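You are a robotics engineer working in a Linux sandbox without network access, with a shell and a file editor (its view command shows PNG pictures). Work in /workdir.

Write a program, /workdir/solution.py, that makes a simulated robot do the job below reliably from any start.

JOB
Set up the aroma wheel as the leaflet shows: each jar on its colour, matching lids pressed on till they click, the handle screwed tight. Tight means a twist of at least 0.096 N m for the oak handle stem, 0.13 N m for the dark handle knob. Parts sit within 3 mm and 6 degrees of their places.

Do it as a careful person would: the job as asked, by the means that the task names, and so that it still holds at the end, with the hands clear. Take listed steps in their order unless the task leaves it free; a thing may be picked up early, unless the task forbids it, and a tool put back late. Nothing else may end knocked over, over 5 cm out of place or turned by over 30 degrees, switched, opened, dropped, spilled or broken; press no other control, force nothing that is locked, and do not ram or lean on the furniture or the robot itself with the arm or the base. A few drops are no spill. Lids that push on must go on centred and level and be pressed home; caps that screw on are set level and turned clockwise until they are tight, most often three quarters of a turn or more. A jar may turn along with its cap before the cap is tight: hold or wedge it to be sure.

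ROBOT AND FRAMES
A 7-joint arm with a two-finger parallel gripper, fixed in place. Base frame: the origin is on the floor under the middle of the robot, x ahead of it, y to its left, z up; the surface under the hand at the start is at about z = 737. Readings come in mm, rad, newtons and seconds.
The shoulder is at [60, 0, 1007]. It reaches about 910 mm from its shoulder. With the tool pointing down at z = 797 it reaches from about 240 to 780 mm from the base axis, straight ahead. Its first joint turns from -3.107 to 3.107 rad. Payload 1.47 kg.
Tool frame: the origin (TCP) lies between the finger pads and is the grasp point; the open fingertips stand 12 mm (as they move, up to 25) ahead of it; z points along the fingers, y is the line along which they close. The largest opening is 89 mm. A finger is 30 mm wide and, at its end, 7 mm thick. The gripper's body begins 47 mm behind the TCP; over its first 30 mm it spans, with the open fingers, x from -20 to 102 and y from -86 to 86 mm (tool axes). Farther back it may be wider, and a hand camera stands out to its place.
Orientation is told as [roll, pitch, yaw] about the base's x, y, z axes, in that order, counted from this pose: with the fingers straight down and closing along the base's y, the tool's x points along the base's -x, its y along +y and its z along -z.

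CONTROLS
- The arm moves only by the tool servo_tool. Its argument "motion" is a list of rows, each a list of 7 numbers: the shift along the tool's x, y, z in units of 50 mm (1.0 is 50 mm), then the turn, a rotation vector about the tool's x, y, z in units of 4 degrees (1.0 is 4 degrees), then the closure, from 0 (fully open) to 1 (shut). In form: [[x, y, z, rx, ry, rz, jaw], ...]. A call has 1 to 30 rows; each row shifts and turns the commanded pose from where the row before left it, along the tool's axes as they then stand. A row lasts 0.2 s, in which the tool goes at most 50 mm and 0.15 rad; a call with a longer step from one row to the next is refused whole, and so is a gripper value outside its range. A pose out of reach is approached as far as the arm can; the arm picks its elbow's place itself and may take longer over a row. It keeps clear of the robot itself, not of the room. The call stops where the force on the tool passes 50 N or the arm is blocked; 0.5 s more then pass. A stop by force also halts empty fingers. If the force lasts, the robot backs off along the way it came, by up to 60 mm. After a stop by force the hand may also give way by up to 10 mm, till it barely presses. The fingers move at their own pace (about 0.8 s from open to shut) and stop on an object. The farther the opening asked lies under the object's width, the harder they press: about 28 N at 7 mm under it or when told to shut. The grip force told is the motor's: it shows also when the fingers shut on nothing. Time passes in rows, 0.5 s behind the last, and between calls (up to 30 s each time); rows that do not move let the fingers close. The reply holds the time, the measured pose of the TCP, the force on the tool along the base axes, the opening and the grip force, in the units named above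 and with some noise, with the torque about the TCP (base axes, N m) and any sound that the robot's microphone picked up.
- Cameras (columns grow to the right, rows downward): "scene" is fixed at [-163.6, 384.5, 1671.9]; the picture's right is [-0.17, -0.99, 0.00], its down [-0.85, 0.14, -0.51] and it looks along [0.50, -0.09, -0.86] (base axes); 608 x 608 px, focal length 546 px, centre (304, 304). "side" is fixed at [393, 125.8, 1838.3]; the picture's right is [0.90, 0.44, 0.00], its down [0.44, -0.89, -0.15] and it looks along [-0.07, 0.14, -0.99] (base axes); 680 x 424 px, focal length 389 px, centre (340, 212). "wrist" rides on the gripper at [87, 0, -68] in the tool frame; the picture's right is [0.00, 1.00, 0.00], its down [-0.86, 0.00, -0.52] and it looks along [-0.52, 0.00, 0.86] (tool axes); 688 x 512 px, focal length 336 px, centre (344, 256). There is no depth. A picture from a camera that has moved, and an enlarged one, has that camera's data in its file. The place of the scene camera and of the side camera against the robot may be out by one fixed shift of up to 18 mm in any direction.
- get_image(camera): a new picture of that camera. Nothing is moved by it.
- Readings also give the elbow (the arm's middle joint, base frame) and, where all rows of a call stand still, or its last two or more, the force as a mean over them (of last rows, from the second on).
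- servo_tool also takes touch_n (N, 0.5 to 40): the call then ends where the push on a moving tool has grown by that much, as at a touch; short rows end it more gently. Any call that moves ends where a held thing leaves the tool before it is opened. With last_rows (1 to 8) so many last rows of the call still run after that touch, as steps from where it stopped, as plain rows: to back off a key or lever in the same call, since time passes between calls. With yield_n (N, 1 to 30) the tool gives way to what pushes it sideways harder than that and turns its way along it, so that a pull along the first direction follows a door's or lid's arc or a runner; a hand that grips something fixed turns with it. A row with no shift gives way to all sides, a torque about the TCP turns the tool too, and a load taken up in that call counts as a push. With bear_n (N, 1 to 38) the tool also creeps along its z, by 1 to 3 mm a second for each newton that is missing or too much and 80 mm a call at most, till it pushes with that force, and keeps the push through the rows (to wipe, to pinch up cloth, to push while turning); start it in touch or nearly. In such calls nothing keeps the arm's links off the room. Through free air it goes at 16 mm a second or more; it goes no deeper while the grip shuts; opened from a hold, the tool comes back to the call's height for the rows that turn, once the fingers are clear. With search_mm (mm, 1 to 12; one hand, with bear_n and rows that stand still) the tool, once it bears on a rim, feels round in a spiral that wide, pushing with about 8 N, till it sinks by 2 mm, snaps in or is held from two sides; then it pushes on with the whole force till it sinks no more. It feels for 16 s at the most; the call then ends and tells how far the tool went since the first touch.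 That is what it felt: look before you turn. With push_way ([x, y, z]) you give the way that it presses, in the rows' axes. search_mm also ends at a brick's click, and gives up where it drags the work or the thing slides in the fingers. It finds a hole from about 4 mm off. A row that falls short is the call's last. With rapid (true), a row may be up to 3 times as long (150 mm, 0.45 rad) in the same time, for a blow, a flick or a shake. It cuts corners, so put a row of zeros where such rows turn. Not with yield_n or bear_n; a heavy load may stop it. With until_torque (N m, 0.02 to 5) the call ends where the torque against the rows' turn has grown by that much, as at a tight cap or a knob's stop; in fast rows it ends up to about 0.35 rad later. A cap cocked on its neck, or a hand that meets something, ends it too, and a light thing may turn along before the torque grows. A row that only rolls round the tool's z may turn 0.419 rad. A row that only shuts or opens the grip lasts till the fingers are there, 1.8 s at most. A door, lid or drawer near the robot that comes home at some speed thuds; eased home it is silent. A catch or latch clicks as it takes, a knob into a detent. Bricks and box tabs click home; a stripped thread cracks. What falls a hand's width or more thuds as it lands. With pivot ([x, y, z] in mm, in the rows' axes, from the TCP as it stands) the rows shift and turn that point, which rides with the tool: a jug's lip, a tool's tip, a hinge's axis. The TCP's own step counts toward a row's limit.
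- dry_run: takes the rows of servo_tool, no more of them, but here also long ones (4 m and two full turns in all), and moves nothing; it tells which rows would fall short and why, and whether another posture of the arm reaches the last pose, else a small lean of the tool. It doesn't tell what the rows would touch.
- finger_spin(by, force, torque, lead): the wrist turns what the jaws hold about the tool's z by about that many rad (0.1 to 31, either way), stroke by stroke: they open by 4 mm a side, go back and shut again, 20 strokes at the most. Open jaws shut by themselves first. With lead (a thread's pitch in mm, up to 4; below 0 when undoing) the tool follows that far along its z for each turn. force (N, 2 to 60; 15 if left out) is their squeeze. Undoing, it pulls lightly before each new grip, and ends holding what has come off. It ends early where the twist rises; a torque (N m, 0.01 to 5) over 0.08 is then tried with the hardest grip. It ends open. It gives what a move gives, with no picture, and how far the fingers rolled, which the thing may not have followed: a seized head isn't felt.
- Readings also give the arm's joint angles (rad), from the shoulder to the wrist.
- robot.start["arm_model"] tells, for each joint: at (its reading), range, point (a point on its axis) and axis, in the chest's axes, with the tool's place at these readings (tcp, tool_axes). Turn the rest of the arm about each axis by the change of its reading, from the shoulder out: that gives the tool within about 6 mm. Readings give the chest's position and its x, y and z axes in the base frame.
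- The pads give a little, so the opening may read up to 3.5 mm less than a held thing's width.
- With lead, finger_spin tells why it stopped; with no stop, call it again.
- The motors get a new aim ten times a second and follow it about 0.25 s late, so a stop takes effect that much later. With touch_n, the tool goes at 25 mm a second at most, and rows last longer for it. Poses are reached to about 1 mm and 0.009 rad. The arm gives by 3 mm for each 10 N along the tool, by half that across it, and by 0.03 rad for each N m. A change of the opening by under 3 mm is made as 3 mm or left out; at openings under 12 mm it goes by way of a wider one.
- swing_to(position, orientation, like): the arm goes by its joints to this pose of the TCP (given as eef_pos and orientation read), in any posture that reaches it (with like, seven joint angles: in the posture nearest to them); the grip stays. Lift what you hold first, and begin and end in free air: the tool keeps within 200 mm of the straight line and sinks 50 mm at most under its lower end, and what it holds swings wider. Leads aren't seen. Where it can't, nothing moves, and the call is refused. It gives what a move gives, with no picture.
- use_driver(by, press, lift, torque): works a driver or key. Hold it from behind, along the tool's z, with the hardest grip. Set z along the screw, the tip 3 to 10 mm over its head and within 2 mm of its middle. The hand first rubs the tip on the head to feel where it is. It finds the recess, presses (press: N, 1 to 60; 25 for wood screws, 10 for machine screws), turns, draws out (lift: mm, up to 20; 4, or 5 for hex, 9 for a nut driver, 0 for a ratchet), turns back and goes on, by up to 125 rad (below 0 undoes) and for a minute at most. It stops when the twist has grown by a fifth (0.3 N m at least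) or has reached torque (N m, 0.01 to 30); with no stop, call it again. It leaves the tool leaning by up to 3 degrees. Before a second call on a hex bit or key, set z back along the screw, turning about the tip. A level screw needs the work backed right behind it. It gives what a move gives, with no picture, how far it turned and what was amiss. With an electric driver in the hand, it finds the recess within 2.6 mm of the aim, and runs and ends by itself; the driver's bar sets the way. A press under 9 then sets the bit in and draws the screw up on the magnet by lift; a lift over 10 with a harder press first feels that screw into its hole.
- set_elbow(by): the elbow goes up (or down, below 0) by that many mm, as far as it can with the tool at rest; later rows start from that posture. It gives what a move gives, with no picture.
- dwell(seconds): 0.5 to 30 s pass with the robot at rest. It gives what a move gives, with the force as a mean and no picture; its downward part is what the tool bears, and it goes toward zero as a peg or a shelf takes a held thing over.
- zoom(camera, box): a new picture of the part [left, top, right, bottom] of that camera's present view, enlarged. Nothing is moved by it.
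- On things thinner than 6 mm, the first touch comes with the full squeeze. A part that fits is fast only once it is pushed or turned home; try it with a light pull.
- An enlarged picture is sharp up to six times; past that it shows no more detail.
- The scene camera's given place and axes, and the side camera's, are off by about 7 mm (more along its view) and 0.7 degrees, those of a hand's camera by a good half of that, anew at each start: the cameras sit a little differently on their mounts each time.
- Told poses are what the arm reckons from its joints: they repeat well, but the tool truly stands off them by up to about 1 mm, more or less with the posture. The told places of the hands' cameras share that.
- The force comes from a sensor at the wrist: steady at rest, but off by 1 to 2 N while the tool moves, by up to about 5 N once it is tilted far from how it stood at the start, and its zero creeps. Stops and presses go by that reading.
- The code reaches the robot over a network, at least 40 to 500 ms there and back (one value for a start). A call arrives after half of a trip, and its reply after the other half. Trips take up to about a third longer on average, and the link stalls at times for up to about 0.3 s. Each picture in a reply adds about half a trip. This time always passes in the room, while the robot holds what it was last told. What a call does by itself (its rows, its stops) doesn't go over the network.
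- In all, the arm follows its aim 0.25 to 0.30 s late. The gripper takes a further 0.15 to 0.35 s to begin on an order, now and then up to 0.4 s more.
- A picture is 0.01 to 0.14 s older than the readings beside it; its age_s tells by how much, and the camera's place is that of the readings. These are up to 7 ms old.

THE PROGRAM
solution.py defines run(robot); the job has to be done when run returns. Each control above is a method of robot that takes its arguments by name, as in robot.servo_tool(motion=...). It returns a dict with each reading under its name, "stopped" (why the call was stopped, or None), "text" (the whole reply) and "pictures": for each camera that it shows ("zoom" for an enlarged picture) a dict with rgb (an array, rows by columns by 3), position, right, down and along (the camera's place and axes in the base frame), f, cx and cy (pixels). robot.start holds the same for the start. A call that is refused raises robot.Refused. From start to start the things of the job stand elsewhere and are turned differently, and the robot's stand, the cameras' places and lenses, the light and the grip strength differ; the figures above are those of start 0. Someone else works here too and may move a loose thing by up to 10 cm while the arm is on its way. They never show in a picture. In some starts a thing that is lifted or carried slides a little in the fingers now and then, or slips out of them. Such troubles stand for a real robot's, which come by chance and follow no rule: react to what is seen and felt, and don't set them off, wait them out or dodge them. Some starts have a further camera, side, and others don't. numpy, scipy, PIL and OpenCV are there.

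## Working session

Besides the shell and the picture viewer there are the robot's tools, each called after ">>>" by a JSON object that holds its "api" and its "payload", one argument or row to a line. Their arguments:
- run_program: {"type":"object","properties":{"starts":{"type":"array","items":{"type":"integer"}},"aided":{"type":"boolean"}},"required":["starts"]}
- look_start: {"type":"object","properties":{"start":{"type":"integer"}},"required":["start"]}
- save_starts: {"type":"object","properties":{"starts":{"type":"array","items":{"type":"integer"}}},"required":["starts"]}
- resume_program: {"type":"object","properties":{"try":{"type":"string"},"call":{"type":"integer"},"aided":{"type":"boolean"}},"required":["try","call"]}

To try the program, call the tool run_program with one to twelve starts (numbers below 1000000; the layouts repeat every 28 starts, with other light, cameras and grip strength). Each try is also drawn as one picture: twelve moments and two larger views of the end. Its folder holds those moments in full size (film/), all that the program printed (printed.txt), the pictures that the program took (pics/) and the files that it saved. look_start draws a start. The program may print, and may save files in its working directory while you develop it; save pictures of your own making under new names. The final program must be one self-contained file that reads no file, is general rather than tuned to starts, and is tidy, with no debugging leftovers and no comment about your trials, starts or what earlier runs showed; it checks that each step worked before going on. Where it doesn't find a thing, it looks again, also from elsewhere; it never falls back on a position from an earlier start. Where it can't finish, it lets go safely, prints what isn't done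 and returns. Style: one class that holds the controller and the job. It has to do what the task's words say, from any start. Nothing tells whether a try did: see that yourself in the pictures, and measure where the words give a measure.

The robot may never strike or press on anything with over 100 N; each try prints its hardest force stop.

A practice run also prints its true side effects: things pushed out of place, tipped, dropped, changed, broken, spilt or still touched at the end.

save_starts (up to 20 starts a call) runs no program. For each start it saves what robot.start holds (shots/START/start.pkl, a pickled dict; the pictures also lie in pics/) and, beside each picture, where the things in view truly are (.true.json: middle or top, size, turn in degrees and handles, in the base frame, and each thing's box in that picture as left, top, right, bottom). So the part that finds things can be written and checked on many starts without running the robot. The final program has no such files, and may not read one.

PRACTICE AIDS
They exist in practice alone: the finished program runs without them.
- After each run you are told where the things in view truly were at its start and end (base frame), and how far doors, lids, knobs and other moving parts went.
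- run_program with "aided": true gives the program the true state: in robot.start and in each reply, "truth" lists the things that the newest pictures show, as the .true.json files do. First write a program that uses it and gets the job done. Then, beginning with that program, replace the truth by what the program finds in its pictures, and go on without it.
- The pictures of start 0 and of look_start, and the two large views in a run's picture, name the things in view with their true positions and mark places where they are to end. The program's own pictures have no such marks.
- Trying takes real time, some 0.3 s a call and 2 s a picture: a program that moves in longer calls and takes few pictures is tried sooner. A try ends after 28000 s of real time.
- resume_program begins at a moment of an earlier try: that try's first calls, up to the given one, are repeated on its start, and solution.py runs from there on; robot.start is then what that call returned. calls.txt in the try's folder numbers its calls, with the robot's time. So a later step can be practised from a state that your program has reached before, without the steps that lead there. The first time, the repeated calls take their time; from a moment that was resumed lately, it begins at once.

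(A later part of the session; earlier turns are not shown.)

```bash
cd /workdir && sed -n 1,520p solution.py
```

```text
"""Sets up the aroma wheel in the leaflet's order: stem, collar, knob, the jars, the lids.

Lengths are in mm, angles in rad, forces in N and torques in N m, in the robot's base frame.
"""
from contextlib import suppress
from functools import lru_cache
from itertools import product
from types import SimpleNamespace

import cv2
import numpy as np
from scipy.ndimage import maximum_filter1d, uniform_filter
from scipy.optimize import least_squares
from scipy.spatial import ConvexHull
from scipy.spatial.transform import Rotation

UP = np.array([0.0, 0.0, 1.0])

# The robot.
SHOULDER = np.array([60.0, 0.0, 1007.0])
NOMINAL_TABLE = 737.0
FULL_OPENING, NARROW_OPENING = 88.7, 14.0
UPPER_ARM, FOREARM, FOREARM_CRANK, WRIST_OFFSET, HAND_LENGTH = 297.7, 351.2, 0.2225, 76.0, 247.0
REST_JOINTS = (-0.17, 0.0, 1.95, 0.0, 1.36, 0.0)
MAX_STRETCH, ROLL_LIMIT, LINK_RADIUS = 638.0, 2.8, 70.0
MAST_BEARING = 1.93
CRUISE_HEIGHT, CRUISE_ROOM = 68.0, 17.0
ARM_STIFFNESS = 1.7
CAMERA_PLACE = np.array([87.0, 0.0, -68.5])
CAMERA_AXIS = np.array([-0.517, 0.0, 0.856])

# The wheel. SECTORS runs anticlockwise from the wheel's zero direction.
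SECTORS = ("orange", "pink", "red", "purple", "blue", "white", "yellow", "green")
LEAFLET_ORDER = ("pink", "orange", "green", "yellow", "white", "blue", "purple", "red")
WHEEL_RADIUS, WHEEL_HEIGHT, WHEEL_MAP_REACH = 118.0, 19.0, 124.0
PRINT_INNER, PRINT_OUTER = 35.8, 114.3
SEAT_CIRCLE, SEAT_RADIUS, SEAT_HEIGHT = 72.0, 20.0, 9.0
PAINT = {"orange": (190, 105, 40), "pink": (200, 125, 155), "red": (160, 35, 35), "purple": (85, 45, 125),
         "blue": (45, 85, 175), "white": (190, 190, 185), "yellow": (195, 165, 40), "green": (60, 135, 55)}

# The parts: convex pieces given as (radius, height) profiles round an axis that starts at the foot.
SHAPES = {
    "jar": (((15, 0), (16, 1.6), (16, 39), (15, 40.3)), ((11.7, 40.3), (11.7, 47.5), (10.3, 50))),
    "lid": (((16.4, 0), (17, 0.9), (17, 14), (16, 16)),),
    "closed jar": (((15, 0), (16.5, 1.6), (16.5, 56), (16, 58)),),
    "collar": (((21.3, 0), (22, 0.9), (22, 7.4), (21, 9)),),
    "knob": (((14, 0), (16, 1.5), (16, 19.5), (14.5, 25.2), (11.3, 29), (6, 31.5)),),
    "stem": (((10.5, 0), (12.3, 1.5), (12.3, 74.7), (10.5, 75.7)), ((3.8, 75.7), (3.8, 95.3), (2.5, 97))),
}
TOP_RINGS = {"jar": (10.3, 8.6), "lid": (16.0,), "closed jar": (16.0,), "collar": (21.0, 5.9), "knob": (), "stem": ()}

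# Heights over a part's foot: of the fingertips when it stands, and of the grip when it lies.
GRIP_LEVELS = {"stem": 42.0, "collar": 1.0, "knob": 4.0, "jar": 20.0, "lid": 2.5, "closed jar": 30.0}
LYING_GRIP_LEVELS = {"stem": 52.0, "collar": 4.5, "knob": 13.0, "jar": 26.0, "lid": 8.0, "closed jar": 40.0}

# Where a part's foot ends (over the table; a lid's over its jar's foot), and from how far above that
# it starts to enter its place and has to be screwed or pressed.
HANDLE_LEVELS = {"stem": 22.3, "collar": 98.4, "knob": 107.4}
LID_LEVEL = 42.0
ENTRY_DEPTHS = {"stem": 15.0, "collar": 21.0, "knob": 12.0, "jar": 12.0, "lid": 8.0, "closed jar": 12.0}
FASTENING_DEPTHS = {"stem": 6.2, "collar": 0.0, "knob": 7.5, "jar": 0.0, "lid": 1.5, "closed jar": 0.0}
TIGHT = {"stem": 0.096, "knob": 0.13}
TIGHT_MARGIN, THREAD_PITCH, HARDEST_PRESS = 1.5, 1.25, 40.0

# The leaflet, an A3 sheet that leans back on its stand.
LEAFLET_WIDTH, LEAFLET_LENGTH, LEAFLET_SLOPE = 420.0, 300.0, np.radians(60)

# Colours, once a picture is balanced so that the table's wood has the colour WOOD:
# name -> (least and greatest hue in degrees, least and greatest saturation), counted from NEUTRAL.
WOOD = np.array([140, 128, 92], dtype=np.float32)
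NEUTRAL = np.array([-0.005, 0.035], dtype=np.float32)
HUES = {"pink": (-27, 42, 0.07, 0.225), "red": (14, 43, 0.21, 1), "orange": (43, 63, 0.22, 1),
        "yellow": (70, 100, 0.18, 1), "green": (108, 175, 0.09, 1), "blue": (-135, -86, 0.07, 1),
        "purple": (-86, -24, 0.07, 1), "brass": (60, 90, 0.18, 1), "oak": (45, 72, 0.07, 0.27)}

# A sighting's merit adds up how well colour and edges fit. Viewpoints are (to the left, short of the place).
PLAIN_MERIT = 1.47
PROFILE_PITCH, PROFILE_HALF = 0.1, 120
WHEEL_VIEWPOINTS = ((-230, -40), (-110, 130), (0, 50), (110, 130), (230, -40))


def wrap(angle):
    return (angle + np.pi) % (2 * np.pi) - np.pi


def unit(vector):
    return vector / np.maximum(np.linalg.norm(vector, axis=-1, keepdims=True), 1e-9)


def level(angle):
    """The horizontal unit vector(s) at that angle from the base's x."""
    return np.stack([np.cos(angle), np.sin(angle), np.zeros_like(angle, dtype=float)], axis=-1)


def bearing(vector):
    return np.arctan2(vector[1], vector[0])


def span(vector):
    """Horizontal length."""
    return np.linalg.norm(np.asarray(vector)[..., :2], axis=-1)


def turn(rotation_vector):
    return Rotation.from_rotvec(rotation_vector).as_matrix()


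def turn_between(first, second):
    """The rotation vector that takes one unit vector to another by the shortest way."""
    axis = np.cross(first, second)
    return unit(axis) * np.arctan2(np.linalg.norm(axis), first @ second)


def hand_axes(heading, lean=0.0):
    """Tool axes with the camera on the side `heading` and the fingers pointing toward that side by `lean`."""
    x = level(heading) * np.cos(lean) + UP * np.sin(lean)
    z = level(heading) * np.sin(lean) - UP * np.cos(lean)
    return np.column_stack([x, np.cross(z, x), z])


def radius_of(kind):
    return max(radius for radius, _ in SHAPES[kind][0])


def height_of(kind):
    return SHAPES[kind][-1][-1][1]


def breadth(kind, axis, direction):
    """How broad a part with that axis is along the direction."""
    return 2 * radius_of(kind) * np.linalg.norm(np.cross(axis, direction)) + height_of(kind) * abs(axis @ direction)


def middle_of(kind, foot, axis):
    return foot + axis * height_of(kind) / 2


def stands(axis):
    """Whether a part with that axis stands on one of its ends."""
    return abs(axis[2]) > 0.97


def across(axis, angles):
    """Unit vectors square to the axis, at these angles round it."""
    first = unit(np.cross(axis, [1.0, 0.0, 0.0] if abs(axis[2]) > 0.7 else UP))
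    return np.cos(angles)[:, None] * first + np.sin(angles)[:, None] * np.cross(axis, first)


def tip_ahead(opening):
    """How far the fingertips, which swing on 55 mm links, stand ahead of the TCP."""
    return np.sqrt(55.0 ** 2 - (35.5 - (FULL_OPENING - opening) / 2) ** 2) - 30.0


def hand_boxes(opening):
    """The hand as boxes (low corner, high corner) in the tool frame: finger parts first."""
    half, tip = opening / 2, tip_ahead(opening)
    finger = [((-16, half, tip - 40), (16, half + 7, tip)),
              ((-8, half + 7, tip - 40), (8, half + 14, tip - 8)),
              ((-15, half, -47), (15, half + 18, tip - 39)),
              ((-7, half + 18, -78), (7, 57 + opening / 3, tip - 53))]
    mirrored = [((low[0], -high[1], low[2]), (high[0], -low[1], high[2])) for low, high in finger]
    body = [((-27, -51, -85), (29, 51, -47)), ((-39, -51, -190), (39, 51, -85)),
            ((-57, -17, -120), (-30, 17, -81)), ((73, -16, -100), (108, 16, -64))]
    return np.array(finger + mirrored + body, dtype=float)


@lru_cache(maxsize=None)
def hand_points(opening):
    """Points all over the hand, in the tool frame."""
    clouds = []
    for index, (low, high) in enumerate(hand_boxes(opening)):
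        pitch = 6 if index in (0, 1, 4, 5) else 13
        ticks = [np.linspace(a, b, int((b - a) / pitch) + 2) for a, b in zip(low, high)]
        cloud = np.stack(np.meshgrid(*ticks), axis=-1).reshape(-1, 3)
        clouds.append(cloud[((cloud == low) | (cloud == high)).any(axis=1)])
    return np.vstack(clouds)


def posture(position, axes):
    """The arm's elbow-up posture for a tool pose: its wrist, forearm, last joint, and whether it is easy to take."""
    pointing = axes[:, 2]
    flange = position - pointing * HAND_LENGTH
    inward = offset = turn(turn_between(-UP, pointing)) @ -level(bearing(flange - SHOULDER))
    for _ in range(4):
        wrist = flange + offset * WRIST_OFFSET
        stretch = np.linalg.norm(wrist - SHOULDER)
        out = unit(wrist - SHOULDER)
        cosine = (FOREARM ** 2 + stretch ** 2 - UPPER_ARM ** 2) / (2 * FOREARM * stretch)
        dip = np.arccos(np.clip(cosine, -1, 1)) + FOREARM_CRANK
        forearm = out * np.cos(dip) - unit(UP - out * out[2]) * np.sin(dip)
        bend = pointing * (forearm @ pointing) - forearm
        offset = unit(bend)
    roll = np.arctan2(-offset @ axes[:, 1], -offset @ axes[:, 0])
    easy = 170 < stretch < MAX_STRETCH and abs(roll) < ROLL_LIMIT and bend @ inward > 0.15
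    return SimpleNamespace(flange=flange, wrist=wrist, forearm=forearm, roll=roll, stretch=stretch, easy=easy)


def cylinder_distance(points, foot, axis, radius, height):
    along = (points - foot) @ axis
    radial = np.sqrt(np.maximum(((points - foot) ** 2).sum(axis=-1) - along ** 2, 0)) - radius
    axial = np.abs(along - height / 2) - height / 2
    return np.hypot(np.maximum(radial, 0), np.maximum(axial, 0)) + np.minimum(np.maximum(radial, axial), 0)


def resting_axes(kind):
    """The axes that a part on the table can have: upright, lying and, where its outline tells so, upside down."""
    return [[UP], list(level(np.radians(np.arange(0, 360, 10))))] + [[-UP]] * (kind in ("jar", "knob"))


class AromaWheelJob:
    """The controller and the job."""

    def __init__(self, robot):
        self.robot = robot
        self.clicked = False
        self.read(robot.start)
        self.aim = (self.position, self.axes)
        self.closure = 0.0
        self.held = None
        self.camera_error = np.zeros(6)
        self.table = NOMINAL_TABLE
        self.hub = np.r_[self.position[:2], self.table]
        self.wheel_yaw = 0.0
        self.wood = self.chroma(WOOD)
        self.wheel_colours = {}
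        self.leaflet = None
        self.work_area = None
        self.bounds = np.array([[0.0, 0.0, -np.inf]])
        self.hard_stops = 0
        self.wary = False
        kinds = [("stem", "oak"), ("collar", "brass"), ("knob", "dark")]
        kinds += [(kind, colour) for kind in ("jar", "lid") for colour in LEAFLET_ORDER]
        self.parts = [SimpleNamespace(name=f"{colour} {kind}", kind=kind, colour=colour, step=step, foot=None, axis=UP,
                                      fitted=False) for step, (kind, colour) in enumerate(kinds)]

    # ------------------------------------------------------------------ moving

    def read(self, reply):
        """Takes in a reply's readings. Tells why the call was stopped, if it was."""
        self.reply = reply
        self.position = np.array(reply["eef_pos"], dtype=float)
        self.axes = Rotation.from_euler("xyz", reply["orientation"]).as_matrix() @ np.diag([-1.0, 1.0, -1.0])
        self.opening = reply["width"]
        self.force = np.array(reply["contact_force"], dtype=float)
        self.clicked |= any(sound in str(reply.get("heard")) for sound in ("snap", "click"))
        return reply.get("stopped")

    def follow(self, poses, **options):
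        """Sends the tool through the poses, one row each. Tells why it was stopped, if it was."""
        for first in range(0, len(poses), 30):
            rows = []
            for position, axes in poses[first:first + 30]:
                shift = self.aim[1].T @ (position - self.aim[0]) / 50
                spin = Rotation.from_matrix(self.aim[1].T @ axes).as_rotvec(degrees=True) / 4
                rows.append(np.r_[shift, spin, self.closure].tolist())
                self.aim = (position, axes)
            stopped = self.read(self.robot.servo_tool(motion=rows, **options))
            if stopped:
                self.correct_aim(1.0)
                return stopped
        return None

    def correct_aim(self, share):
        """Rows count from the commanded pose, which is not told: keeps its estimate near the measured pose."""
        shift, spin = self.position - self.aim[0], Rotation.from_matrix(self.axes @ self.aim[1].T).as_rotvec()
        if np.linalg.norm(shift) > 2 or np.linalg.norm(spin) > 0.02:
            share = 1.0
        self.aim = (self.aim[0] + shift * share, turn(spin * share) @ self.aim[1])

    @staticmethod
    def line(start, end, step):
        """Poses along the straight line between two poses."""
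        spin = Rotation.from_matrix(end[1] @ start[1].T).as_rotvec()
        count = int(max(np.linalg.norm(end[0] - start[0]) / step, np.linalg.norm(spin) / 0.12)) + 1
        return [(start[0] + (end[0] - start[0]) * s, turn(spin * s) @ start[1])
                for s in np.arange(1, count + 1) / count]

    def go_through(self, poses, share=0.3):
        """Follows the poses through free air; goes a little way back along them where the arm meets something."""
        course = [self.aim] + poses
        stopped = self.follow(poses)
        if stopped:
            nearest = np.argmin([np.linalg.norm(position - self.position) + 200 * np.linalg.norm(axes - self.axes)
                                 for position, axes in course])
            if "left the tool" not in stopped:
                self.hard_stops += "robot's body" not in stopped
                back = course[:max(1, nearest)][:-7:-1]
                self.follow(self.line(self.aim, back[0], 20) + back)
            elif self.held is None:
                stopped = self.follow(self.line(self.aim, course[nearest], 20) + course[nearest:])
        if stopped:
            raise RuntimeError(stopped)
        self.correct_aim(share)

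    def move(self, position, axes, share=0.3):
        self.go_through(self.line(self.aim, (position, axes), 20) + [(position, axes)], share)

    def feel(self, position, axes, force, step=2.0):
        """Goes toward the pose till it gets there or meets that force. Tells whether it met it."""
        start = self.aim[0]
        stopped = self.follow(self.line(self.aim, (position, axes), step), touch_n=force)
        if stopped and "as was asked" not in stopped:
            raise RuntimeError(stopped)
        if stopped:
            way = unit(position - start)
            self.aim = (start + way * (way @ (self.position - start)), axes)
        return bool(stopped)

    def rise(self, height):
        self.move(np.r_[self.aim[0][:2], self.position[2] + height], self.aim[1])

    @staticmethod
    def to_polar(position, axes):
        """A pose as bearing, radius and height about the first joint, the tool's lean (2) and the wrist's roll."""
        angle = bearing(position - SHOULDER)
        local = turn(-UP * angle) @ axes
        lean = turn_between(-UP, local[:, 2])
        roll = bearing(turn(-lean) @ local[:, 0])
        return np.array([angle, span(position - SHOULDER), position[2], lean[0], lean[1], roll])

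    @staticmethod
    def from_polar(polar):
        angle, radius, height, lean_x, lean_y, roll = polar
        position = np.r_[SHOULDER[:2], height] + level(angle) * radius
        return position, turn(UP * angle) @ turn([lean_x, lean_y, 0.0]) @ hand_axes(roll)

    def arc(self, start, end):
        """Poses round the robot's base between two poses; the wrist never rolls through its stop."""
        first, last = self.to_polar(*start), self.to_polar(*end)
        wrist = -self.reply["joint angles"][6]
        first[5] = wrist + wrap(first[5] - wrist)
        roll = posture(*end).roll
        if abs(last[5]) > 2:
            last[5] = roll + wrap(last[5] - roll)
        change = last - first
        length = np.linalg.norm([change[0] * max(first[1], last[1]), change[1], change[2]])
        leaning = max(np.linalg.norm(first[3:5]), np.linalg.norm(last[3:5]))
        spin = np.hypot(change[0] + change[5], np.linalg.norm(change[3:5])) + abs(change[0]) * leaning
        count = int(max(length / 40, spin / 0.115)) + 1
        return [self.from_polar(first + change * s) for s in np.arange(1, count + 1) / count]

    def travel(self, position, axes):
        """Goes up, across as low as the things on the table allow, and down to the pose."""
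        goal = (position, axes)
        course = [self.aim] + [self.off_the_walls(*pose) for pose in self.arc(self.aim, goal)]
        heights = maximum_filter1d([self.over_things(*pose)[0][2] for pose in course], 3)
        course = [(np.r_[place[:2], height], turned) for (place, turned), height in zip(course, heights)]
        corners = [self.aim] + course[:1] + course + course[-1:] + [goal]
        self.go_through([pose for leg in zip(corners, corners[1:]) for pose in self.line(*leg, 45)])
        if not self.is_at(goal):
            self.move(*goal)

    def over_things(self, position, axes):
        """The pose, raised till the hand and what it holds are well clear of the things on the table."""
        cloud = position + self.moving_points(max(self.opening, FULL_OPENING * (1 - self.closure))) @ axes.T
        lift = max(0.0, self.table + CRUISE_HEIGHT - cloud[:, 2].min())
        while self.leaflet and self.room(cloud + UP * lift).min() < CRUISE_ROOM:
            lift += 10
        return position + UP * lift, axes

    def arrive(self, position, axes):
        """Travels to a pose that has to be reached exactly."""
        self.travel(position, axes)
        if not self.is_at((position, axes)):
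            raise RuntimeError("the arm did not get to where it was sent")

    def rest_pose(self):
        """A pose high over the table's near side, at about the hand's present bearing."""
        angle = min(bearing(self.position - SHOULDER), MAST_BEARING - 0.7)
        return self.off_the_walls(*self.from_polar([angle, 430, self.table + 330, 0, 0, 0]))

    def straighten_arm(self):
        """Brings the elbow back into the arm's upright plane once it has wandered to one side."""
        if abs(self.reply["joint angles"][2]) > 0.45:
            position, axes = self.rest_pose()
            if self.position[2] < self.table + 200 or span(self.position - position) > 250:
                self.travel(position, axes)
            angle = float(bearing(position - SHOULDER))
            with suppress(self.robot.Refused):
                self.read(self.robot.swing_to(position=position.tolist(), orientation=[0.0, 0.0, wrap(angle + np.pi)],
                                              like=[angle, *REST_JOINTS]))
            self.correct_aim(1.0)

    def is_at(self, pose):
        return (np.linalg.norm(self.position - pose[0]) < 4
                and Rotation.from_matrix(self.axes.T @ pose[1]).magnitude() < 0.03)

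    def ask_opening(self, opening):
        """Sets the opening that the fingers take during the next move."""
        self.closure = float(np.clip(1 - opening / FULL_OPENING, 0, 1))

    def grip(self, opening):
        self.ask_opening(opening)
        self.follow([self.aim])

    # ------------------------------------------------------------------ pictures

    def mount(self, view, error):
        """Sets the view's place and axes from the told ones and the camera's error on its mount."""
        view.origin = view.told_origin + view.told_axes @ error[:3]
        view.axes = view.told_axes @ turn(error[3:])
        return view

    def make_view(self, picture, on_hand):
        left, _, right = np.linalg.svd(np.column_stack([picture["right"], picture["down"], picture["along"]]))
        rgb = cv2.GaussianBlur(np.asarray(picture["rgb"], dtype=np.float32), (0, 0), 0.7)
        view = SimpleNamespace(rgb=rgb, f=picture["f"], centre=np.array([picture["cx"], picture["cy"]]) - 0.5,
                               told_origin=np.array(picture["position"], dtype=float), told_axes=left @ right,
                               clear=np.ones(rgb.shape[:2], np.uint8), masks=None)
        self.mount(view, self.camera_error if on_hand else np.zeros(6))
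        if on_hand:
            for box in hand_boxes(self.opening)[:9]:
                corners = np.stack(np.meshgrid(*(box + [[-1], [1]]).T), axis=-1).reshape(-1, 3)
                self.fill(view.clear, self.project(view, self.position + corners @ self.axes.T), 0)
        return view

    def shoot(self, camera="wrist"):
        return self.make_view(self.robot.get_image(camera=camera)["pictures"][camera], camera == "wrist")

    def magnify(self, view, points):
        """An enlarged picture of the points from where the hand's view was just taken."""
        size = np.array(view.rgb.shape[1::-1])
        pixels = np.clip(self.project(view, points), 0, size)
        box = np.clip([pixels.min(axis=0) - 45, pixels.max(axis=0) + 25], 0, size).astype(int)
        return self.make_view(self.robot.zoom(camera="wrist", box=box.ravel().tolist())["pictures"]["zoom"], True)

    @staticmethod
    def project(view, points):
        local = (points - view.origin) @ view.axes
        return view.centre + view.f * local[..., :2] / np.maximum(local[..., 2:], 1.0)

    @staticmethod
    def cast(view, pixels, height):
        """Where the pixels' rays meet the level plane at that height."""
        flat = (np.asarray(pixels) - view.centre) / view.f
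        rays = np.concatenate([flat, np.ones_like(flat[..., :1])], axis=-1) @ view.axes.T
        return view.origin + rays * (height - view.origin[2]) / np.minimum(rays[..., 2:], -1e-3)

    @staticmethod
    def sample(image, pixels):
        """The image's values at a 2-D array of pixels; zero outside it."""
        return cv2.remap(image, np.clip(pixels, -9, 9999).astype(np.float32), None, cv2.INTER_LINEAR)

    @staticmethod
    def fill(mask, pixels, value):
        hull = cv2.convexHull(np.round(np.clip(pixels.reshape(-1, 2), -3000, 3000) * 8).astype(np.int32))
        cv2.fillConvexPoly(mask, hull, value, shift=3)

    @staticmethod
    def chroma(rgb):
        """Two opponent colours (red-green, yellow-blue) that do not depend on brightness."""
        red, green, blue = np.moveaxis(np.asarray(rgb, dtype=np.float32), -1, 0)
        total = red + green + blue + 12
        return np.stack([(red - green) / total, (red + green - 2 * blue) / total / np.float32(3 ** 0.5)], axis=-1)

    @staticmethod
    def grid(centre, reach, cell):
        """A level square of points round the centre."""
        steps = np.arange(-reach, reach + cell / 2, cell)
        x, y = np.meshgrid(steps, steps)
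        return centre + np.stack([x, y, np.zeros_like(x)], axis=-1)

    def view_pose(self, target, heading, lean, distance):
        axes = hand_axes(heading, lean)
        return target - axes @ (CAMERA_PLACE + CAMERA_AXIS * distance), axes

    # ------------------------------------------------------------------ the wheel

    def spot_wheel(self, views, centre, reach, cell):
        """Matches the wheel's colours against the views seen from above: (score, middle, yaw)."""
        points = self.grid(np.r_[centre[:2], self.table + WHEEL_HEIGHT], reach, cell)
        maps = []
        for view in views:
            pixels = self.project(view, points)
            maps.append(self.sample(self.chroma(view.rgb) * view.clear[..., None], pixels))
        patch = self.grid(np.zeros(3), cell * (PRINT_OUTER // cell), cell)
        printed = (span(patch) > PRINT_INNER) & (span(patch) < PRINT_OUTER)
        colours = self.chroma([PAINT[name] for name in SECTORS])
        colours -= colours.mean(axis=0)
        best = (-1.0, None, None)
        for yaw in np.radians(np.arange(0, 360, 5)):
            sector = ((np.arctan2(patch[..., 1], patch[..., 0]) - yaw) // (np.pi / 4)).astype(int) % 8
            template = (colours[sector] * printed[..., None]).astype(np.float32)
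            score = cv2.matchTemplate(sum(maps), template, cv2.TM_CCORR) / (template ** 2).sum()
            row, column = np.add(np.unravel_index(score.argmax(), score.shape), len(patch) // 2)
            if score.max() > best[0]:
                best = (score.max(), points[row, column], yaw)
        return best

    @staticmethod
    def wheel_print(pose):
        """Points on the borders of the coloured sectors, with directions from the black into the colour."""
        borders = pose[3] + np.radians(np.arange(0, 360, 45))
        inner = level((borders[:, None] + np.radians(np.arange(4.5, 41, 6))).ravel())
        outer = level((borders[:, None] + np.radians(np.arange(2.5, 43, 2.5))).ravel())
        points, normals = [inner * PRINT_INNER, outer * PRINT_OUTER], [inner, -outer]
        for radius in np.arange(40, 113, 6):
            for side in (1, -1):
                normals.append(level(borders + side * np.pi / 2))
                points.append(level(borders) * radius + normals[-1] * (0.4 + 0.008 * radius))
        return np.vstack(points) + pose[:3], np.vstack(normals)

    def image_normals(self, view, points, tangents, outward):
        pixels = self.project(view, points)
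        normals = unit((self.project(view, points + tangents * 0.1) - pixels)[:, ::-1] * [1, -1])
        sense = np.sign(((self.project(view, points + outward * 0.1) - pixels) * normals).sum(axis=1))
        return pixels, normals * sense[:, None]

    @staticmethod
    def peaks(strength, offsets):
        """For each row of strengths: the offset of its peak, its height, and whether it is a true peak."""
        index = strength[:, 1:-1].argmax(axis=1) + 1
        before, peak, after = (strength[np.arange(len(index)), index + shift] for shift in (-1, 0, 1))
        between = 0.5 * (before - after) / np.minimum(before - 2 * peak + after, -1e-6)
        return offsets[index] + between * (offsets[1] - offsets[0]), peak, (peak >= before) & (peak >= after)

    def wheel_edges(self, view, pose, reach):
        """Looks for the printed edges within `reach` pixels of where they should be."""
        points, outward = self.wheel_print(pose)
        pixels, normals = self.image_normals(view, points, np.cross(outward, UP), outward)
```

```bash
cd /workdir && sed -n 521,960p solution.py
```

```text
        offsets = np.arange(-reach, reach + 0.01, 0.25)
        probes = pixels[:, None] + normals[:, None] * offsets[:, None]
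        value = self.sample(view.rgb, probes).max(axis=2)
        shift, height, found = self.peaks(value[:, 4:] - value[:, :-4], offsets[2:-2])
        found &= (height > 3) & self.sample(view.clear, probes).all(axis=1)
        return (pixels + normals * shift[:, None])[found], normals[found], found

    def wheel_misfit(self, view, pose, edges):
        pixels, normals, found = edges
        return ((self.project(view, self.wheel_print(pose)[0][found]) - pixels) * normals).sum(axis=1)

    def fit_wheel(self, view, pose, reaches, height_known=True):
        """Fits the wheel's (x, y, z, yaw) to one view. Gives the pose and how many edge points agree with it."""
        guess, freedom = pose, np.array([50, 50, 0.01 if height_known else 50, 1])
        for reach in reaches:
            edges = self.wheel_edges(view, pose, reach)
            pose = least_squares(lambda x: np.r_[self.wheel_misfit(view, x, edges), (x - guess) / freedom], pose,
                                 loss="soft_l1", f_scale=reach / 10, x_scale=freedom).x
        return pose, int((np.abs(self.wheel_misfit(view, pose, edges)) < 0.7).sum())

    def find_wheel(self):
        """Finds the wheel roughly in the first pictures, else by looking round with the hand camera."""
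        views = [self.make_view(picture, name == "wrist") for name, picture in self.robot.start["pictures"].items()]
        ahead = bearing(self.position - SHOULDER)
        for angle in ahead + np.array([0.0, 0.5, -0.5, 1.0, -1.0]):
            score, middle, _ = self.spot_wheel(views, SHOULDER, 900, 6.0)
            if score > 0.3:
                view = self.look_at(middle, bearing(middle - SHOULDER) + 1.5, 0.3, 330)
                score, middle, yaw = self.spot_wheel([view], middle, 300, 3.0)
                if score > 0.4:
                    self.hub, self.wheel_yaw = middle - UP * WHEEL_HEIGHT, yaw
                    return
            views = [self.look_over(angle), self.shoot("scene")]
        raise RuntimeError("the wheel was not found")

    def calibrate(self, near_views, wide_views):
        """Fits the hand camera's error, the wheel's pose and the table's height to views from several sides."""
        views, edges = list(near_views), []
        for view in views:
            _, middle, yaw = self.spot_wheel([view], self.hub, 170, 2.0)
            guesses = [np.r_[middle + unit(view.origin - middle) * nearer, yaw] for nearer in range(-36, 37, 12)]
            fits = [self.fit_wheel(view, guess, (12, 8, 5, 3), height_known=False) for guess in guesses]
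            pose, _ = max(fits, key=lambda fit: fit[1])
            edges.append(self.wheel_edges(view, pose, 3))
        guess = state = np.r_[pose, np.zeros(6)]
        freedom = np.array([50, 50, 50, 1, 5, 5, 5, 0.02, 0.02, 0.02])

        def misfit(x):
            gaps = [self.wheel_misfit(self.mount(view, x[4:]), x[:4], seen) for view, seen in zip(views, edges)]
            return np.concatenate(gaps + [(x - guess) / freedom])

        for reach in (2.5, 6, 4, 2.5, 2.5):
            state = least_squares(misfit, state, loss="soft_l1", f_scale=0.3, x_scale=freedom).x
            if reach > 2.5:
                views = near_views + wide_views
            edges = [self.wheel_edges(self.mount(view, state[4:]), state[:4], reach) for view in views]
        self.camera_error, self.wheel_yaw = state[4:], state[3]
        self.hub = state[:3] - UP * WHEEL_HEIGHT
        self.table = self.hub[2]
        shares = [(np.abs(self.wheel_misfit(view, state[:4], seen)) < 0.7).mean()
                  for view, seen in zip(views, edges) if seen[2].sum() > 100]
        return len(shares) > len(near_views) and np.percentile(shares, 25) > 0.5

    def look_at(self, target, heading, lean, distance):
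        self.straighten_arm()
        self.travel(*self.over_things(*self.off_the_walls(*self.view_pose(target, heading, lean, distance))))
        return self.shoot()

    def look_over(self, angle, radius=500.0, height=440.0):
        """A wide view down on the table; straight down, unless it is close to the robot."""
        return self.look_at(self.on_table(angle, radius), angle, min(0.5, (radius - 150) / 500), height)

    def look_beside(self, point, aside, short):
        """A view down from that far to the left of the point and that far short of it, as seen from the robot."""
        radius = span(point - SHOULDER)
        distance = np.clip(radius - short, min(radius - 60, 380), 640)
        return self.look_over(bearing(point - SHOULDER) + aside / max(distance, 380), distance, 330)

    def on_table(self, angle, radius):
        """The point on the table at that bearing and distance from the robot."""
        return np.r_[SHOULDER[:2], self.table] + level(angle) * radius

    # ------------------------------------------------------------------ colours and outlines

    def learn_wood(self, views):
        """Takes the wood's colour from the table round the wheel."""
        ring = self.hub + level(np.arange(0, 6.28, 0.05))[None] * np.arange(135, 175, 8)[:, None, None]
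        colours = [self.sample(view.rgb, pixels)[self.sample(view.clear, pixels) > 0]
                   for view, pixels in ((view, self.project(view, ring)) for view in views)]
        self.wood = np.median(self.chroma(np.vstack(colours)), axis=0)

    def learn_wheel(self, views):
        """Maps, by the mm in the wheel's own frame, where the bare wheel shows each of the parts' colours."""
        cells = self.grid(UP * WHEEL_HEIGHT, WHEEL_MAP_REACH, 1.0)
        points = self.hub + cells @ turn(UP * self.wheel_yaw).T
        for colour in {part.colour for part in self.parts}:
            maps = [self.sample(self.masks(view)[colour], self.project(view, points)) for view in views]
            shown = np.max(maps, axis=0) * (span(cells) < WHEEL_MAP_REACH)
            self.wheel_colours[colour] = cv2.dilate(shown, np.ones((3, 3)))

    def masks(self, view):
        """For each colour name, the pixels that have it once the picture is balanced on the wood round them."""
        if view.masks is None:
            small = cv2.resize(view.rgb, None, fx=0.25, fy=0.25, interpolation=cv2.INTER_AREA)
            on_wood = (np.linalg.norm(self.chroma(small) - self.wood, axis=2) < 0.03).astype(np.float32)
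            usual = np.median(small[on_wood > 0], axis=0) if on_wood.any() else WOOD
            on_wood *= small.sum(axis=2) > 0.55 * usual.sum()
            local = cv2.GaussianBlur(small * on_wood[..., None], (0, 0), 12) + 0.01 * usual
            local /= cv2.GaussianBlur(on_wood, (0, 0), 12)[..., None] + 0.01
            balanced = cv2.GaussianBlur(view.rgb, (0, 0), 0.7) / cv2.resize(local, view.rgb.shape[1::-1]) * WOOD
            chroma, light = self.chroma(balanced), balanced.sum(axis=2) / WOOD.sum()
            tint, off_wood = chroma - NEUTRAL, chroma - self.chroma(WOOD)
            hue, saturation = np.degrees(np.arctan2(tint[..., 1], tint[..., 0])), np.linalg.norm(tint, axis=2)
            masks = {name: (hue > low) & (hue <= high) & (saturation > least) & (saturation < most)
                     for name, (low, high, least, most) in HUES.items()}
            masks["oak"] &= (off_wood @ [1.0, -0.1] > 0.013) & (light > 0.3)
            masks["white"] = (saturation < 0.05) & (light > 0.6)
            masks["dark"] = (light < 0.5) & ((saturation < 0.06) | ((saturation < 0.22) & (hue > -20) & (hue < 75)))
            masks["wood"] = (np.linalg.norm(off_wood, axis=2) < 0.035) & (light > 0.5)
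            view.masks = {name: mask.astype(np.uint8) * view.clear for name, mask in masks.items()}
        return view.masks

    def table_map(self, views, cells, name):
        """For each cell on the table: the share of the views that show the named colour there."""
        shown, seen = np.zeros((2, *cells.shape[:2]), np.float32)
        for view in views:
            pixels = self.project(view, cells)
            shown += self.sample(self.masks(view)[name], pixels)
            seen += self.sample(view.clear, pixels)
        return shown / np.maximum(seen, 1)

    @staticmethod
    def body_points(kind, foot, axis, piece=0, share=1.0):
        """Points on rings round a piece's axis, at that share of its radius and length."""
        radii, heights = np.array(SHAPES[kind][piece], dtype=float).T
        steps = (heights[0] + heights[-1]) / 2 + np.linspace(-0.5, 0.5, 5) * (heights[-1] - heights[0]) * share
        ring = across(axis, np.arange(12) * np.pi / 6) * radii.max() * share
        return (foot + steps[:, None, None] * axis + ring).reshape(-1, 3)

    @staticmethod
    def outline(kind, foot, axis, eye):
        """The part's outline as seen from the eye: points on it, and outward directions square to the sight."""
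        spokes = across(axis, np.arange(40) * np.pi / 20)
        side = unit(np.cross(axis, eye - foot))
        front = np.cross(side, axis)
        outline = []
        for piece in SHAPES[kind]:
            profile = np.array([(0, piece[0][1]), *piece, (0, piece[-1][1])], dtype=float)
            faces = unit(np.diff(profile, axis=0)[:, ::-1] * [1, -1])
            rows = []
            for (radius, height), below, above in zip(piece, faces, faces[1:]):
                points = foot + axis * height + spokes * radius
                facing = [((spokes * face[0] + axis * face[1]) * (eye - points)).sum(axis=1) for face in (below, above)]
                outward = spokes * (below[0] + above[0]) + axis * (below[1] + above[1])
                rows.extend(np.stack([points, np.cross(spokes, axis), outward], axis=1)[facing[0] * facing[1] < 0])
            radius = profile[:, 0].max()
            wall = profile[profile[:, 0] == radius, 1]
            slant = radius / max((eye - foot) @ front, 1e-6)
            if slant < 1:
                for spoke in front * slant + side * np.sqrt(1 - slant ** 2) * [[1], [-1]]:
                    rows.extend([foot + axis * height + spoke * radius, axis, spoke]
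                                for height in np.arange(wall.min() + 1, wall.max(), 2.5))
            rows = np.array(rows)
            rays = rows[:, :1] + unit(rows[:, :1] - eye) * np.arange(-90, 90, 2.0)[:, None] - foot
            for other in (np.array(other).T for other in SHAPES[kind] if other is not piece):
                reach = np.interp(rays @ axis, other[1], other[0], left=0, right=0)
                rows = rows[~(np.linalg.norm(np.cross(rays, axis), axis=2) < reach).any(axis=1)]
            outline.append(rows)
        points, tangents, outward = np.vstack(outline).transpose(1, 0, 2)
        normals = unit(np.cross(tangents, points - eye))
        return points, normals * np.sign((normals * outward).sum(axis=1))[:, None]

    def edge_points(self, kind, foot, axis, eye):
        """The outline and the rings on the part's top, where that shows."""
        points, normals = ([array] for array in self.outline(kind, foot, axis, eye))
        top, spokes = foot + axis * height_of(kind), across(axis, np.arange(24) * np.pi / 12)
        for radius in TOP_RINGS[kind] if axis @ unit(eye - top) > 0.2 else ():
            points.append(top + spokes * radius)
            normals.append(unit(np.cross(np.cross(spokes, axis), points[-1] - eye)))
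        return np.vstack(points), np.vstack(normals)

    def edge_profiles(self, view, kind, foot, axis):
        """The part's edge points, their normals, and along each normal how much the picture looks like an edge."""
        points, normals = self.edge_points(kind, foot, axis, view.origin)
        blur = int(max(4, np.linalg.norm(view.origin - foot) / view.f / PROFILE_PITCH))
        offsets = np.arange(-PROFILE_HALF - blur, PROFILE_HALF + blur + 1) * PROFILE_PITCH
        probes = self.project(view, points[:, None] + normals[:, None] * offsets[:, None])
        rgb, clear = self.sample(view.rgb, probes), self.sample(view.clear, probes)
        look = np.dstack([self.chroma(rgb) * 4, np.log(rgb.sum(axis=2) + 30) * 0.7])
        slope = np.linalg.norm(look[:, 2 * blur:] - look[:, :-2 * blur], axis=2)
        slope *= clear[:, 2 * blur:] * clear[:, :-2 * blur]
        return points, normals, slope ** 2 / (maximum_filter1d(slope, 5 * blur, axis=1) ** 2 + 0.05 ** 2)

    def fit_part(self, views, kind, foot, axis, shifts, turns=(), pivot=None, reach=4.0):
        """Lays the part's edges on the pictures', free along `shifts` and about `turns`: foot, axis, agreement."""
        shifts, turns = np.reshape(shifts, (-1, 3)), np.reshape(turns, (-1, 3))
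        pivot = middle_of(kind, foot, axis) if pivot is None else pivot
        for limit in (reach, 1.0):
            profiles = [self.edge_profiles(view, kind, foot, axis) for view in views]
            points, normals, sharp = map(np.vstack, zip(*profiles))
            effect = np.hstack([normals @ shifts.T, np.cross(points - pivot, normals) @ turns.T / 30])
            ticks = np.linspace(-limit, limit, 17)
            changes = np.stack(np.meshgrid(*[ticks] * effect.shape[1]), axis=-1).reshape(-1, effect.shape[1])
            index = np.clip(np.round(changes @ effect.T / PROFILE_PITCH).astype(int), -PROFILE_HALF, PROFILE_HALF)
            scores = sharp[np.arange(len(points)), index + PROFILE_HALF].mean(axis=1)
            change = changes[scores.argmax()]
            shift, spin = change[:len(shifts)] @ shifts, turn(change[len(shifts):] @ turns / 30)
            foot, axis, pivot = pivot + shift + spin @ (foot - pivot), spin @ axis, pivot + shift
        return foot, axis, scores.max()

    def fit_resting(self, view, kind, foot, axis):
        return self.fit_part([view], kind, foot, axis, np.eye(3)[:2], () if stands(axis) else UP)

    def shares(self, view, points, *names):
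        """For each row of points: the share in sight and, of these, the shares with each named colour."""
        pixels = self.project(view, points)
        seen = self.sample(view.clear, pixels).mean(axis=1)
        shown = [self.sample(self.masks(view)[name], pixels).mean(axis=1) for name in names]
        return [seen, *(np.minimum(1, share / np.maximum(seen, 0.01)) for share in shown)]

    def in_sight(self, view, kind, foot, axis):
        """The share of a part so placed that is in the picture and not behind the hand."""
        return self.shares(view, self.body_points(kind, foot, axis, share=1.2)[None])[0][0]

    def likeness(self, part, views, feet, axis):
        """How well, from 0 to 1, the views show this part with its foot at each of the places."""
        foot = feet.mean(axis=0)
        shifts = (feet - foot)[:, None]
        top = foot + axis * height_of(part.kind)
        total, weights = np.zeros(len(feet)), np.full(len(feet), 1e-12)
        for view in views:
            edge, outward = self.outline(part.kind, foot, axis, view.origin)
            body = np.vstack([self.body_points(part.kind, foot, axis, share=0.6), edge - outward * 2])
            pad_shows = part.kind == "jar" and axis @ unit(view.origin - top) > 0.4
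            if pad_shows:
                rays = view.origin - body
                on_top = body + rays * ((top - body) @ axis / (rays @ axis))[:, None]
                body = body[np.linalg.norm(on_top - top, axis=1) > 10.5]
            seen, inside, bare = self.shares(view, body + shifts, part.colour, "wood")
            _, outside, wood = self.shares(view, edge + outward * 3.5 + shifts, part.colour, "wood")
            inside = np.minimum(1.4 * inside, np.maximum(inside, 1 - bare))
            if pad_shows:
                inside *= 0.4 + 0.6 * self.shares(view, top + across(axis, np.arange(6.0)) * 4 + shifts, "white")[1]
            if part.kind == "stem":
                stud = self.body_points("stem", foot, axis, piece=1, share=0.6)
                inside *= 0.7 + 0.3 * self.shares(view, stud + shifts, "brass")[1]
            weight = (seen > 0.8) / np.linalg.norm(view.origin - foot) ** 3
            total += weight * (inside - outside) * np.minimum(1, wood / 0.35)
            weights += weight
        return total / weights

    def orient(self, part, views, foot, axis):
        """The foot and axis, turned end for end if need be: a lid's foot is hollow, the collar's is its lower face."""
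        middle, half = middle_of(part.kind, foot, axis), height_of(part.kind) / 2
        votes = {"collar": axis[2], "lid": 0.01 * axis @ part.axis}.get(part.kind, 0.0)
        for view in views if part.kind == "lid" else ():
            facing = axis @ unit(view.origin - middle)
            if abs(facing) > 0.3:
                end = middle + axis * half * np.sign(facing)
                rings = end + across(axis, np.arange(24) * np.pi / 12) * [[[14.3]], [[10.3]]]
                rim, inside = np.log(self.sample(view.rgb, self.project(view, rings)).sum(axis=2) + 10)
                votes += facing * (0.17 - np.median(np.abs(rim - inside)))
        return (foot, axis) if votes >= 0 else (middle + axis * half, -axis)

    # ------------------------------------------------------------------ finding the parts

    def is_vacant(self, points, part):
        """Where the part's middle could be: off the wheel, the leaflet and the other parts."""
        vacant = (span(points - self.hub) > WHEEL_RADIUS + 4) & (self.leaflet_distance(points) > 4)
        for other in self.parts:
            if other is not part and other.foot is not None:
                vacant &= span(points - middle_of(other.kind, other.foot, other.axis)) > 22
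        return vacant

    def is_on_wheel(self, kind, foot, axis):
        return span(self.body_points(kind, foot, axis) - self.hub).min() < WHEEL_RADIUS - 4

    def search(self, part, views, centre, reach, axes):
        """Each likely (score, foot, axis) for the part on the table within `reach` of the centre."""
        half = height_of(part.kind) / 2
        cells = self.grid(np.r_[centre[:2], self.table + breadth(part.kind, axes[0], UP) / 2], reach, 2.5)
        hits, wood = (self.table_map(views, cells, name) for name in (part.colour, "wood"))
        blobs = (uniform_filter(hits, 11) - uniform_filter(hits, 27)) * uniform_filter(wood, 27)
        blobs *= self.is_vacant(cells, part)
        candidates, least = [], max(0.03, 0.15 * blobs.max())
        for _ in range(6):
            if blobs.max() < least:
                break
            near = span(cells - cells[np.unravel_index(blobs.argmax(), blobs.shape)]) < 12 + 0.7 * half
            blobs[near] = 0
            middles = cells[near][self.is_vacant(cells[near], part)]
            poses = []
            for axis in axes:
                scores = self.likeness(part, views, middles - axis * half, axis)
                poses.append((scores.max(), middles[scores.argmax()] - axis * half, axis))
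            poses.sort(key=lambda pose: -pose[0])
            candidates += poses[:1] + [pose for pose in poses if pose[2] @ poses[0][2] < 0][:1]
        return [(score, foot, axis) for score, foot, axis in candidates
                if score > 0.45 and not self.is_on_wheel(part.kind, foot, axis)]

    def sight(self, part, views, centre, reach, attitudes=None):
        """The best (merit, foot, axis) that the views show for a part on the table; no merit where they show none."""
        best, needed = (0.0, None, None), 1.05
        for axes in attitudes or resting_axes(part.kind):
            for score, foot, axis in self.search(part, views, centre, reach, axes):
                nearest = sorted(views, key=lambda view: -self.in_sight(view, part.kind, foot, axis) ** 4
                                 / np.linalg.norm(view.origin - foot))
                for view in nearest[:3]:
                    *pose, agreement = self.fit_resting(view, part.kind, foot, axis)
                    least_agreement = 0.45 if axis @ part.axis > 0.9 else 0.53
                    if (agreement > least_agreement and score + agreement > max(best[0], needed)
                            and self.is_vacant(middle_of(part.kind, *pose), part)):
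                        best = (score + agreement, *pose)
            if best[0] > 1.4:
                break
            needed = max(needed, best[0] + 0.1)
        return best

    def find_again(self, part, view):
        """Finds a part in a near view, resting as it did; one that was just inspected need only cover its place."""
        axes = [part.axis] if stands(part.axis) else level(bearing(part.axis) + np.array([0.0, -0.17, 0.17]))
        merit, foot, axis = self.sight(part, [view], part.foot, 130, [axes])
        body = self.body_points(part.kind, part.foot, part.axis, share=0.7)
        _, coloured, bare = self.shares(view, body[None], part.colour, "wood")
        if merit:
            part.foot, part.axis = self.orient(part, [view], foot, axis)
        elif not self.wary or bare[0] - coloured[0] > 0.4:
            part.foot = None
        return part.foot is not None

    def resting_pose(self, part, views, middle):
        """The best (merit, foot, axis) that enlarged views show for a part on the table at about that place."""
        kind, best = part.kind, (0.0, None, None)
        for axis in sum(resting_axes(kind), []):
            cells = self.grid(np.r_[middle[:2], self.table + breadth(kind, axis, UP) / 2], 20, 2.0)
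            feet = cells.reshape(-1, 3) - axis * height_of(kind) / 2
            scores = self.likeness(part, views, feet, axis)
            merit, foot = scores.max(), feet[scores > scores.max() - 0.03].mean(axis=0)
            for view in views:
                foot, axis, agreement = self.fit_resting(view, kind, foot, axis)
                merit += 2 * agreement / len(views)
            if merit > best[0] and self.is_vacant(middle_of(kind, foot, axis), part):
                best = (merit, foot, axis)
        return best

    def settle(self, part, views):
        """Tells from enlarged views how a part rests on the table, or that it is gone or is another of its colour."""
        middle = middle_of(part.kind, part.foot, part.axis)
        views = [view for view in views if self.in_sight(view, part.kind, part.foot, part.axis) > 0.9]
        if not views:
            return
        part.foot = None
        sightings = [(*self.resting_pose(other, views, middle), other) for other in self.loose_parts()
                     if other.colour == part.colour]
        for merit, foot, axis, other in sorted(sightings, key=lambda sighting: -sighting[0]):
            if merit > (1.1 if other is part else 1.9) and self.is_vacant(middle_of(other.kind, foot, axis), other):
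                other.foot, other.axis = self.orient(other, views, foot, axis)

    def clear_of_parts(self, view):
        """The pixels that show neither the hand nor a part whose place is known."""
        clear = view.clear.copy()
        bodies = [self.body_points(part.kind, part.foot, part.axis, piece, 1.2)
                  for part in self.parts if part.foot is not None for piece in range(len(SHAPES[part.kind]))]
        if self.held:
            bodies.append(self.body_points(self.held.part.kind, *self.held_pose(), share=1.3))
        for body in bodies:
            self.fill(clear, self.project(view, body), 0)
        return clear

    def stray_view(self, view, colour):
        """The view, with the colour counting in full only where neither the wheel nor a known part has it."""
        masks, hidden = self.masks(view), self.clear_of_parts(view) < view.clear
        face = self.cast(view, np.dstack(np.indices(view.clear.shape)[::-1]), self.table + WHEEL_HEIGHT)
        cells = ((face - self.hub) @ turn(UP * self.wheel_yaw))[..., :2] + WHEEL_MAP_REACH
        unsure = hidden | (self.sample(self.wheel_colours[colour], cells) * masks[colour] > 0)
        stray = np.where(unsure, 0.3, masks[colour]).astype(np.float32)
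        bare = ((stray == 0) > masks["white"]) * view.clear
        return SimpleNamespace(**{**vars(view), "masks": {**masks, colour: stray, "wood": bare}})

    def guesses_on_wheel(self, part, views):
        """Likely poses (foot, axis) of a part on the wheel: where its colour is out of place, and at its own place."""
        kind, home = part.kind, self.home(part) + UP * FASTENING_DEPTHS[part.kind]
        layers = [self.grid(self.hub + UP * height, WHEEL_RADIUS + 40, 3.0) for height in np.arange(9, 136, 3.0)]
        votes = [np.mean([self.sample(view.masks[part.colour], self.project(view, layer)) for view in views], axis=0)
                 for layer in layers]
        cells = np.reshape(layers, (-1, 3))[np.argsort(-uniform_filter(votes, 7), axis=None)[:600]]
        strays, at_home = [], [(home, UP)]
        for rise in np.radians(np.arange(-90, 91, 15)):
            for angle in np.linspace(0, 2 * np.pi, int(24 * np.cos(rise)) + 1, endpoint=False):
                axis = level(angle) * np.cos(rise) + UP * np.sin(rise)
                feet = cells - axis * height_of(kind) / 2
                scores = self.likeness(part, views, feet, axis)
                index = next((i for i in np.argsort(-scores)[:20] if self.is_possible(kind, feet[i], axis)), None)
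                if index is not None:
                    strays.append((scores[index], feet[index], axis))
                if kind == "jar" and rise >= 0:
                    tipped = UP * np.cos(rise) - level(angle) * (1 - np.sin(rise))
                    at_home.append((home + tipped * radius_of(kind), axis))
        return [pose for _, *pose in sorted(strays, key=lambda stray: -stray[0])[:40]] + at_home

    def is_possible(self, kind, foot, axis):
        """Whether a part so placed would keep out of the table and the things on it."""
        body = np.vstack([self.body_points(kind, foot, axis), self.body_points(kind, foot, axis, share=0.3)])
        return min(self.room(body).min(), body[:, 2].min() - self.table) > -5

    def find_on_wheel(self, part, views, least):
        """Searches the views for a part that has fallen on the wheel, in any pose, and notes that pose."""
        kind, stray_views = part.kind, [self.stray_view(view, part.colour) for view in views]
        best = (least, None, part.axis)
        for foot, axis in self.guesses_on_wheel(part, stray_views):
            body = self.body_points(kind, foot, axis, share=0.8)[None]
            telling = sorted(views, key=lambda view: np.prod(self.shares(view, body, part.colour)))[-4:]
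            foot, axis, _ = self.fit_part(telling, kind, foot, axis, np.eye(3), reach=10.0)
            foot, axis, _ = self.fit_part(telling, kind, foot, axis, (), across(axis, np.radians([0, 90])))
            foot, axis, agreement = self.fit_part(telling, kind, foot, axis, np.eye(3), reach=2.0)
            body = self.body_points(kind, foot, axis, share=0.8)[None]
            cover = np.mean([self.shares(view, body, part.colour)[1] for view in telling])
            score = 0.7 * self.likeness(part, stray_views, foot[None], axis)[0] + 0.3 * cover
            if score + 2 * agreement > best[0] and cover > 0.45 and self.is_possible(kind, foot, axis):
                best = (score + 2 * agreement, foot, axis)
        part.foot, part.axis = best[1:] if best[1] is None else self.orient(part, views, *best[1:])

    # ------------------------------------------------------------------ the leaflet and the walls

    def find_leaflet(self, views):
        """Finds the leaflet's lower edge as the straight border of paper beyond the wheel."""
        cells = self.grid(self.hub, 600, 3.0)
        paper = self.table_map(views, cells, "white") - self.table_map(views, cells, "wood")
        sideways, away = np.meshgrid(np.arange(-540, 541, 3.0), np.arange(120, 480, 3.0))
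        best = -np.inf
        for angle in bearing(self.hub - SHOULDER) + np.arange(-1.2, 1.2, 0.01):
            points = self.hub + away[..., None] * level(angle) + sideways[..., None] * level(angle + np.pi / 2)
            strip = self.sample(paper, (points - cells[0, 0])[..., :2] / 3)
            border = np.minimum(strip[4:] + strip[3:-1], -strip[:-4] - strip[1:-3])
            score = cv2.blur(border, (int(LEAFLET_WIDTH / 3) + 1, 1))
            if score.max() > best:
                best = score.max()
                self.leaflet = (points[2:-2][np.unravel_index(score.argmax(), score.shape)], level(angle))

    def leaflet_distance(self, points):
```

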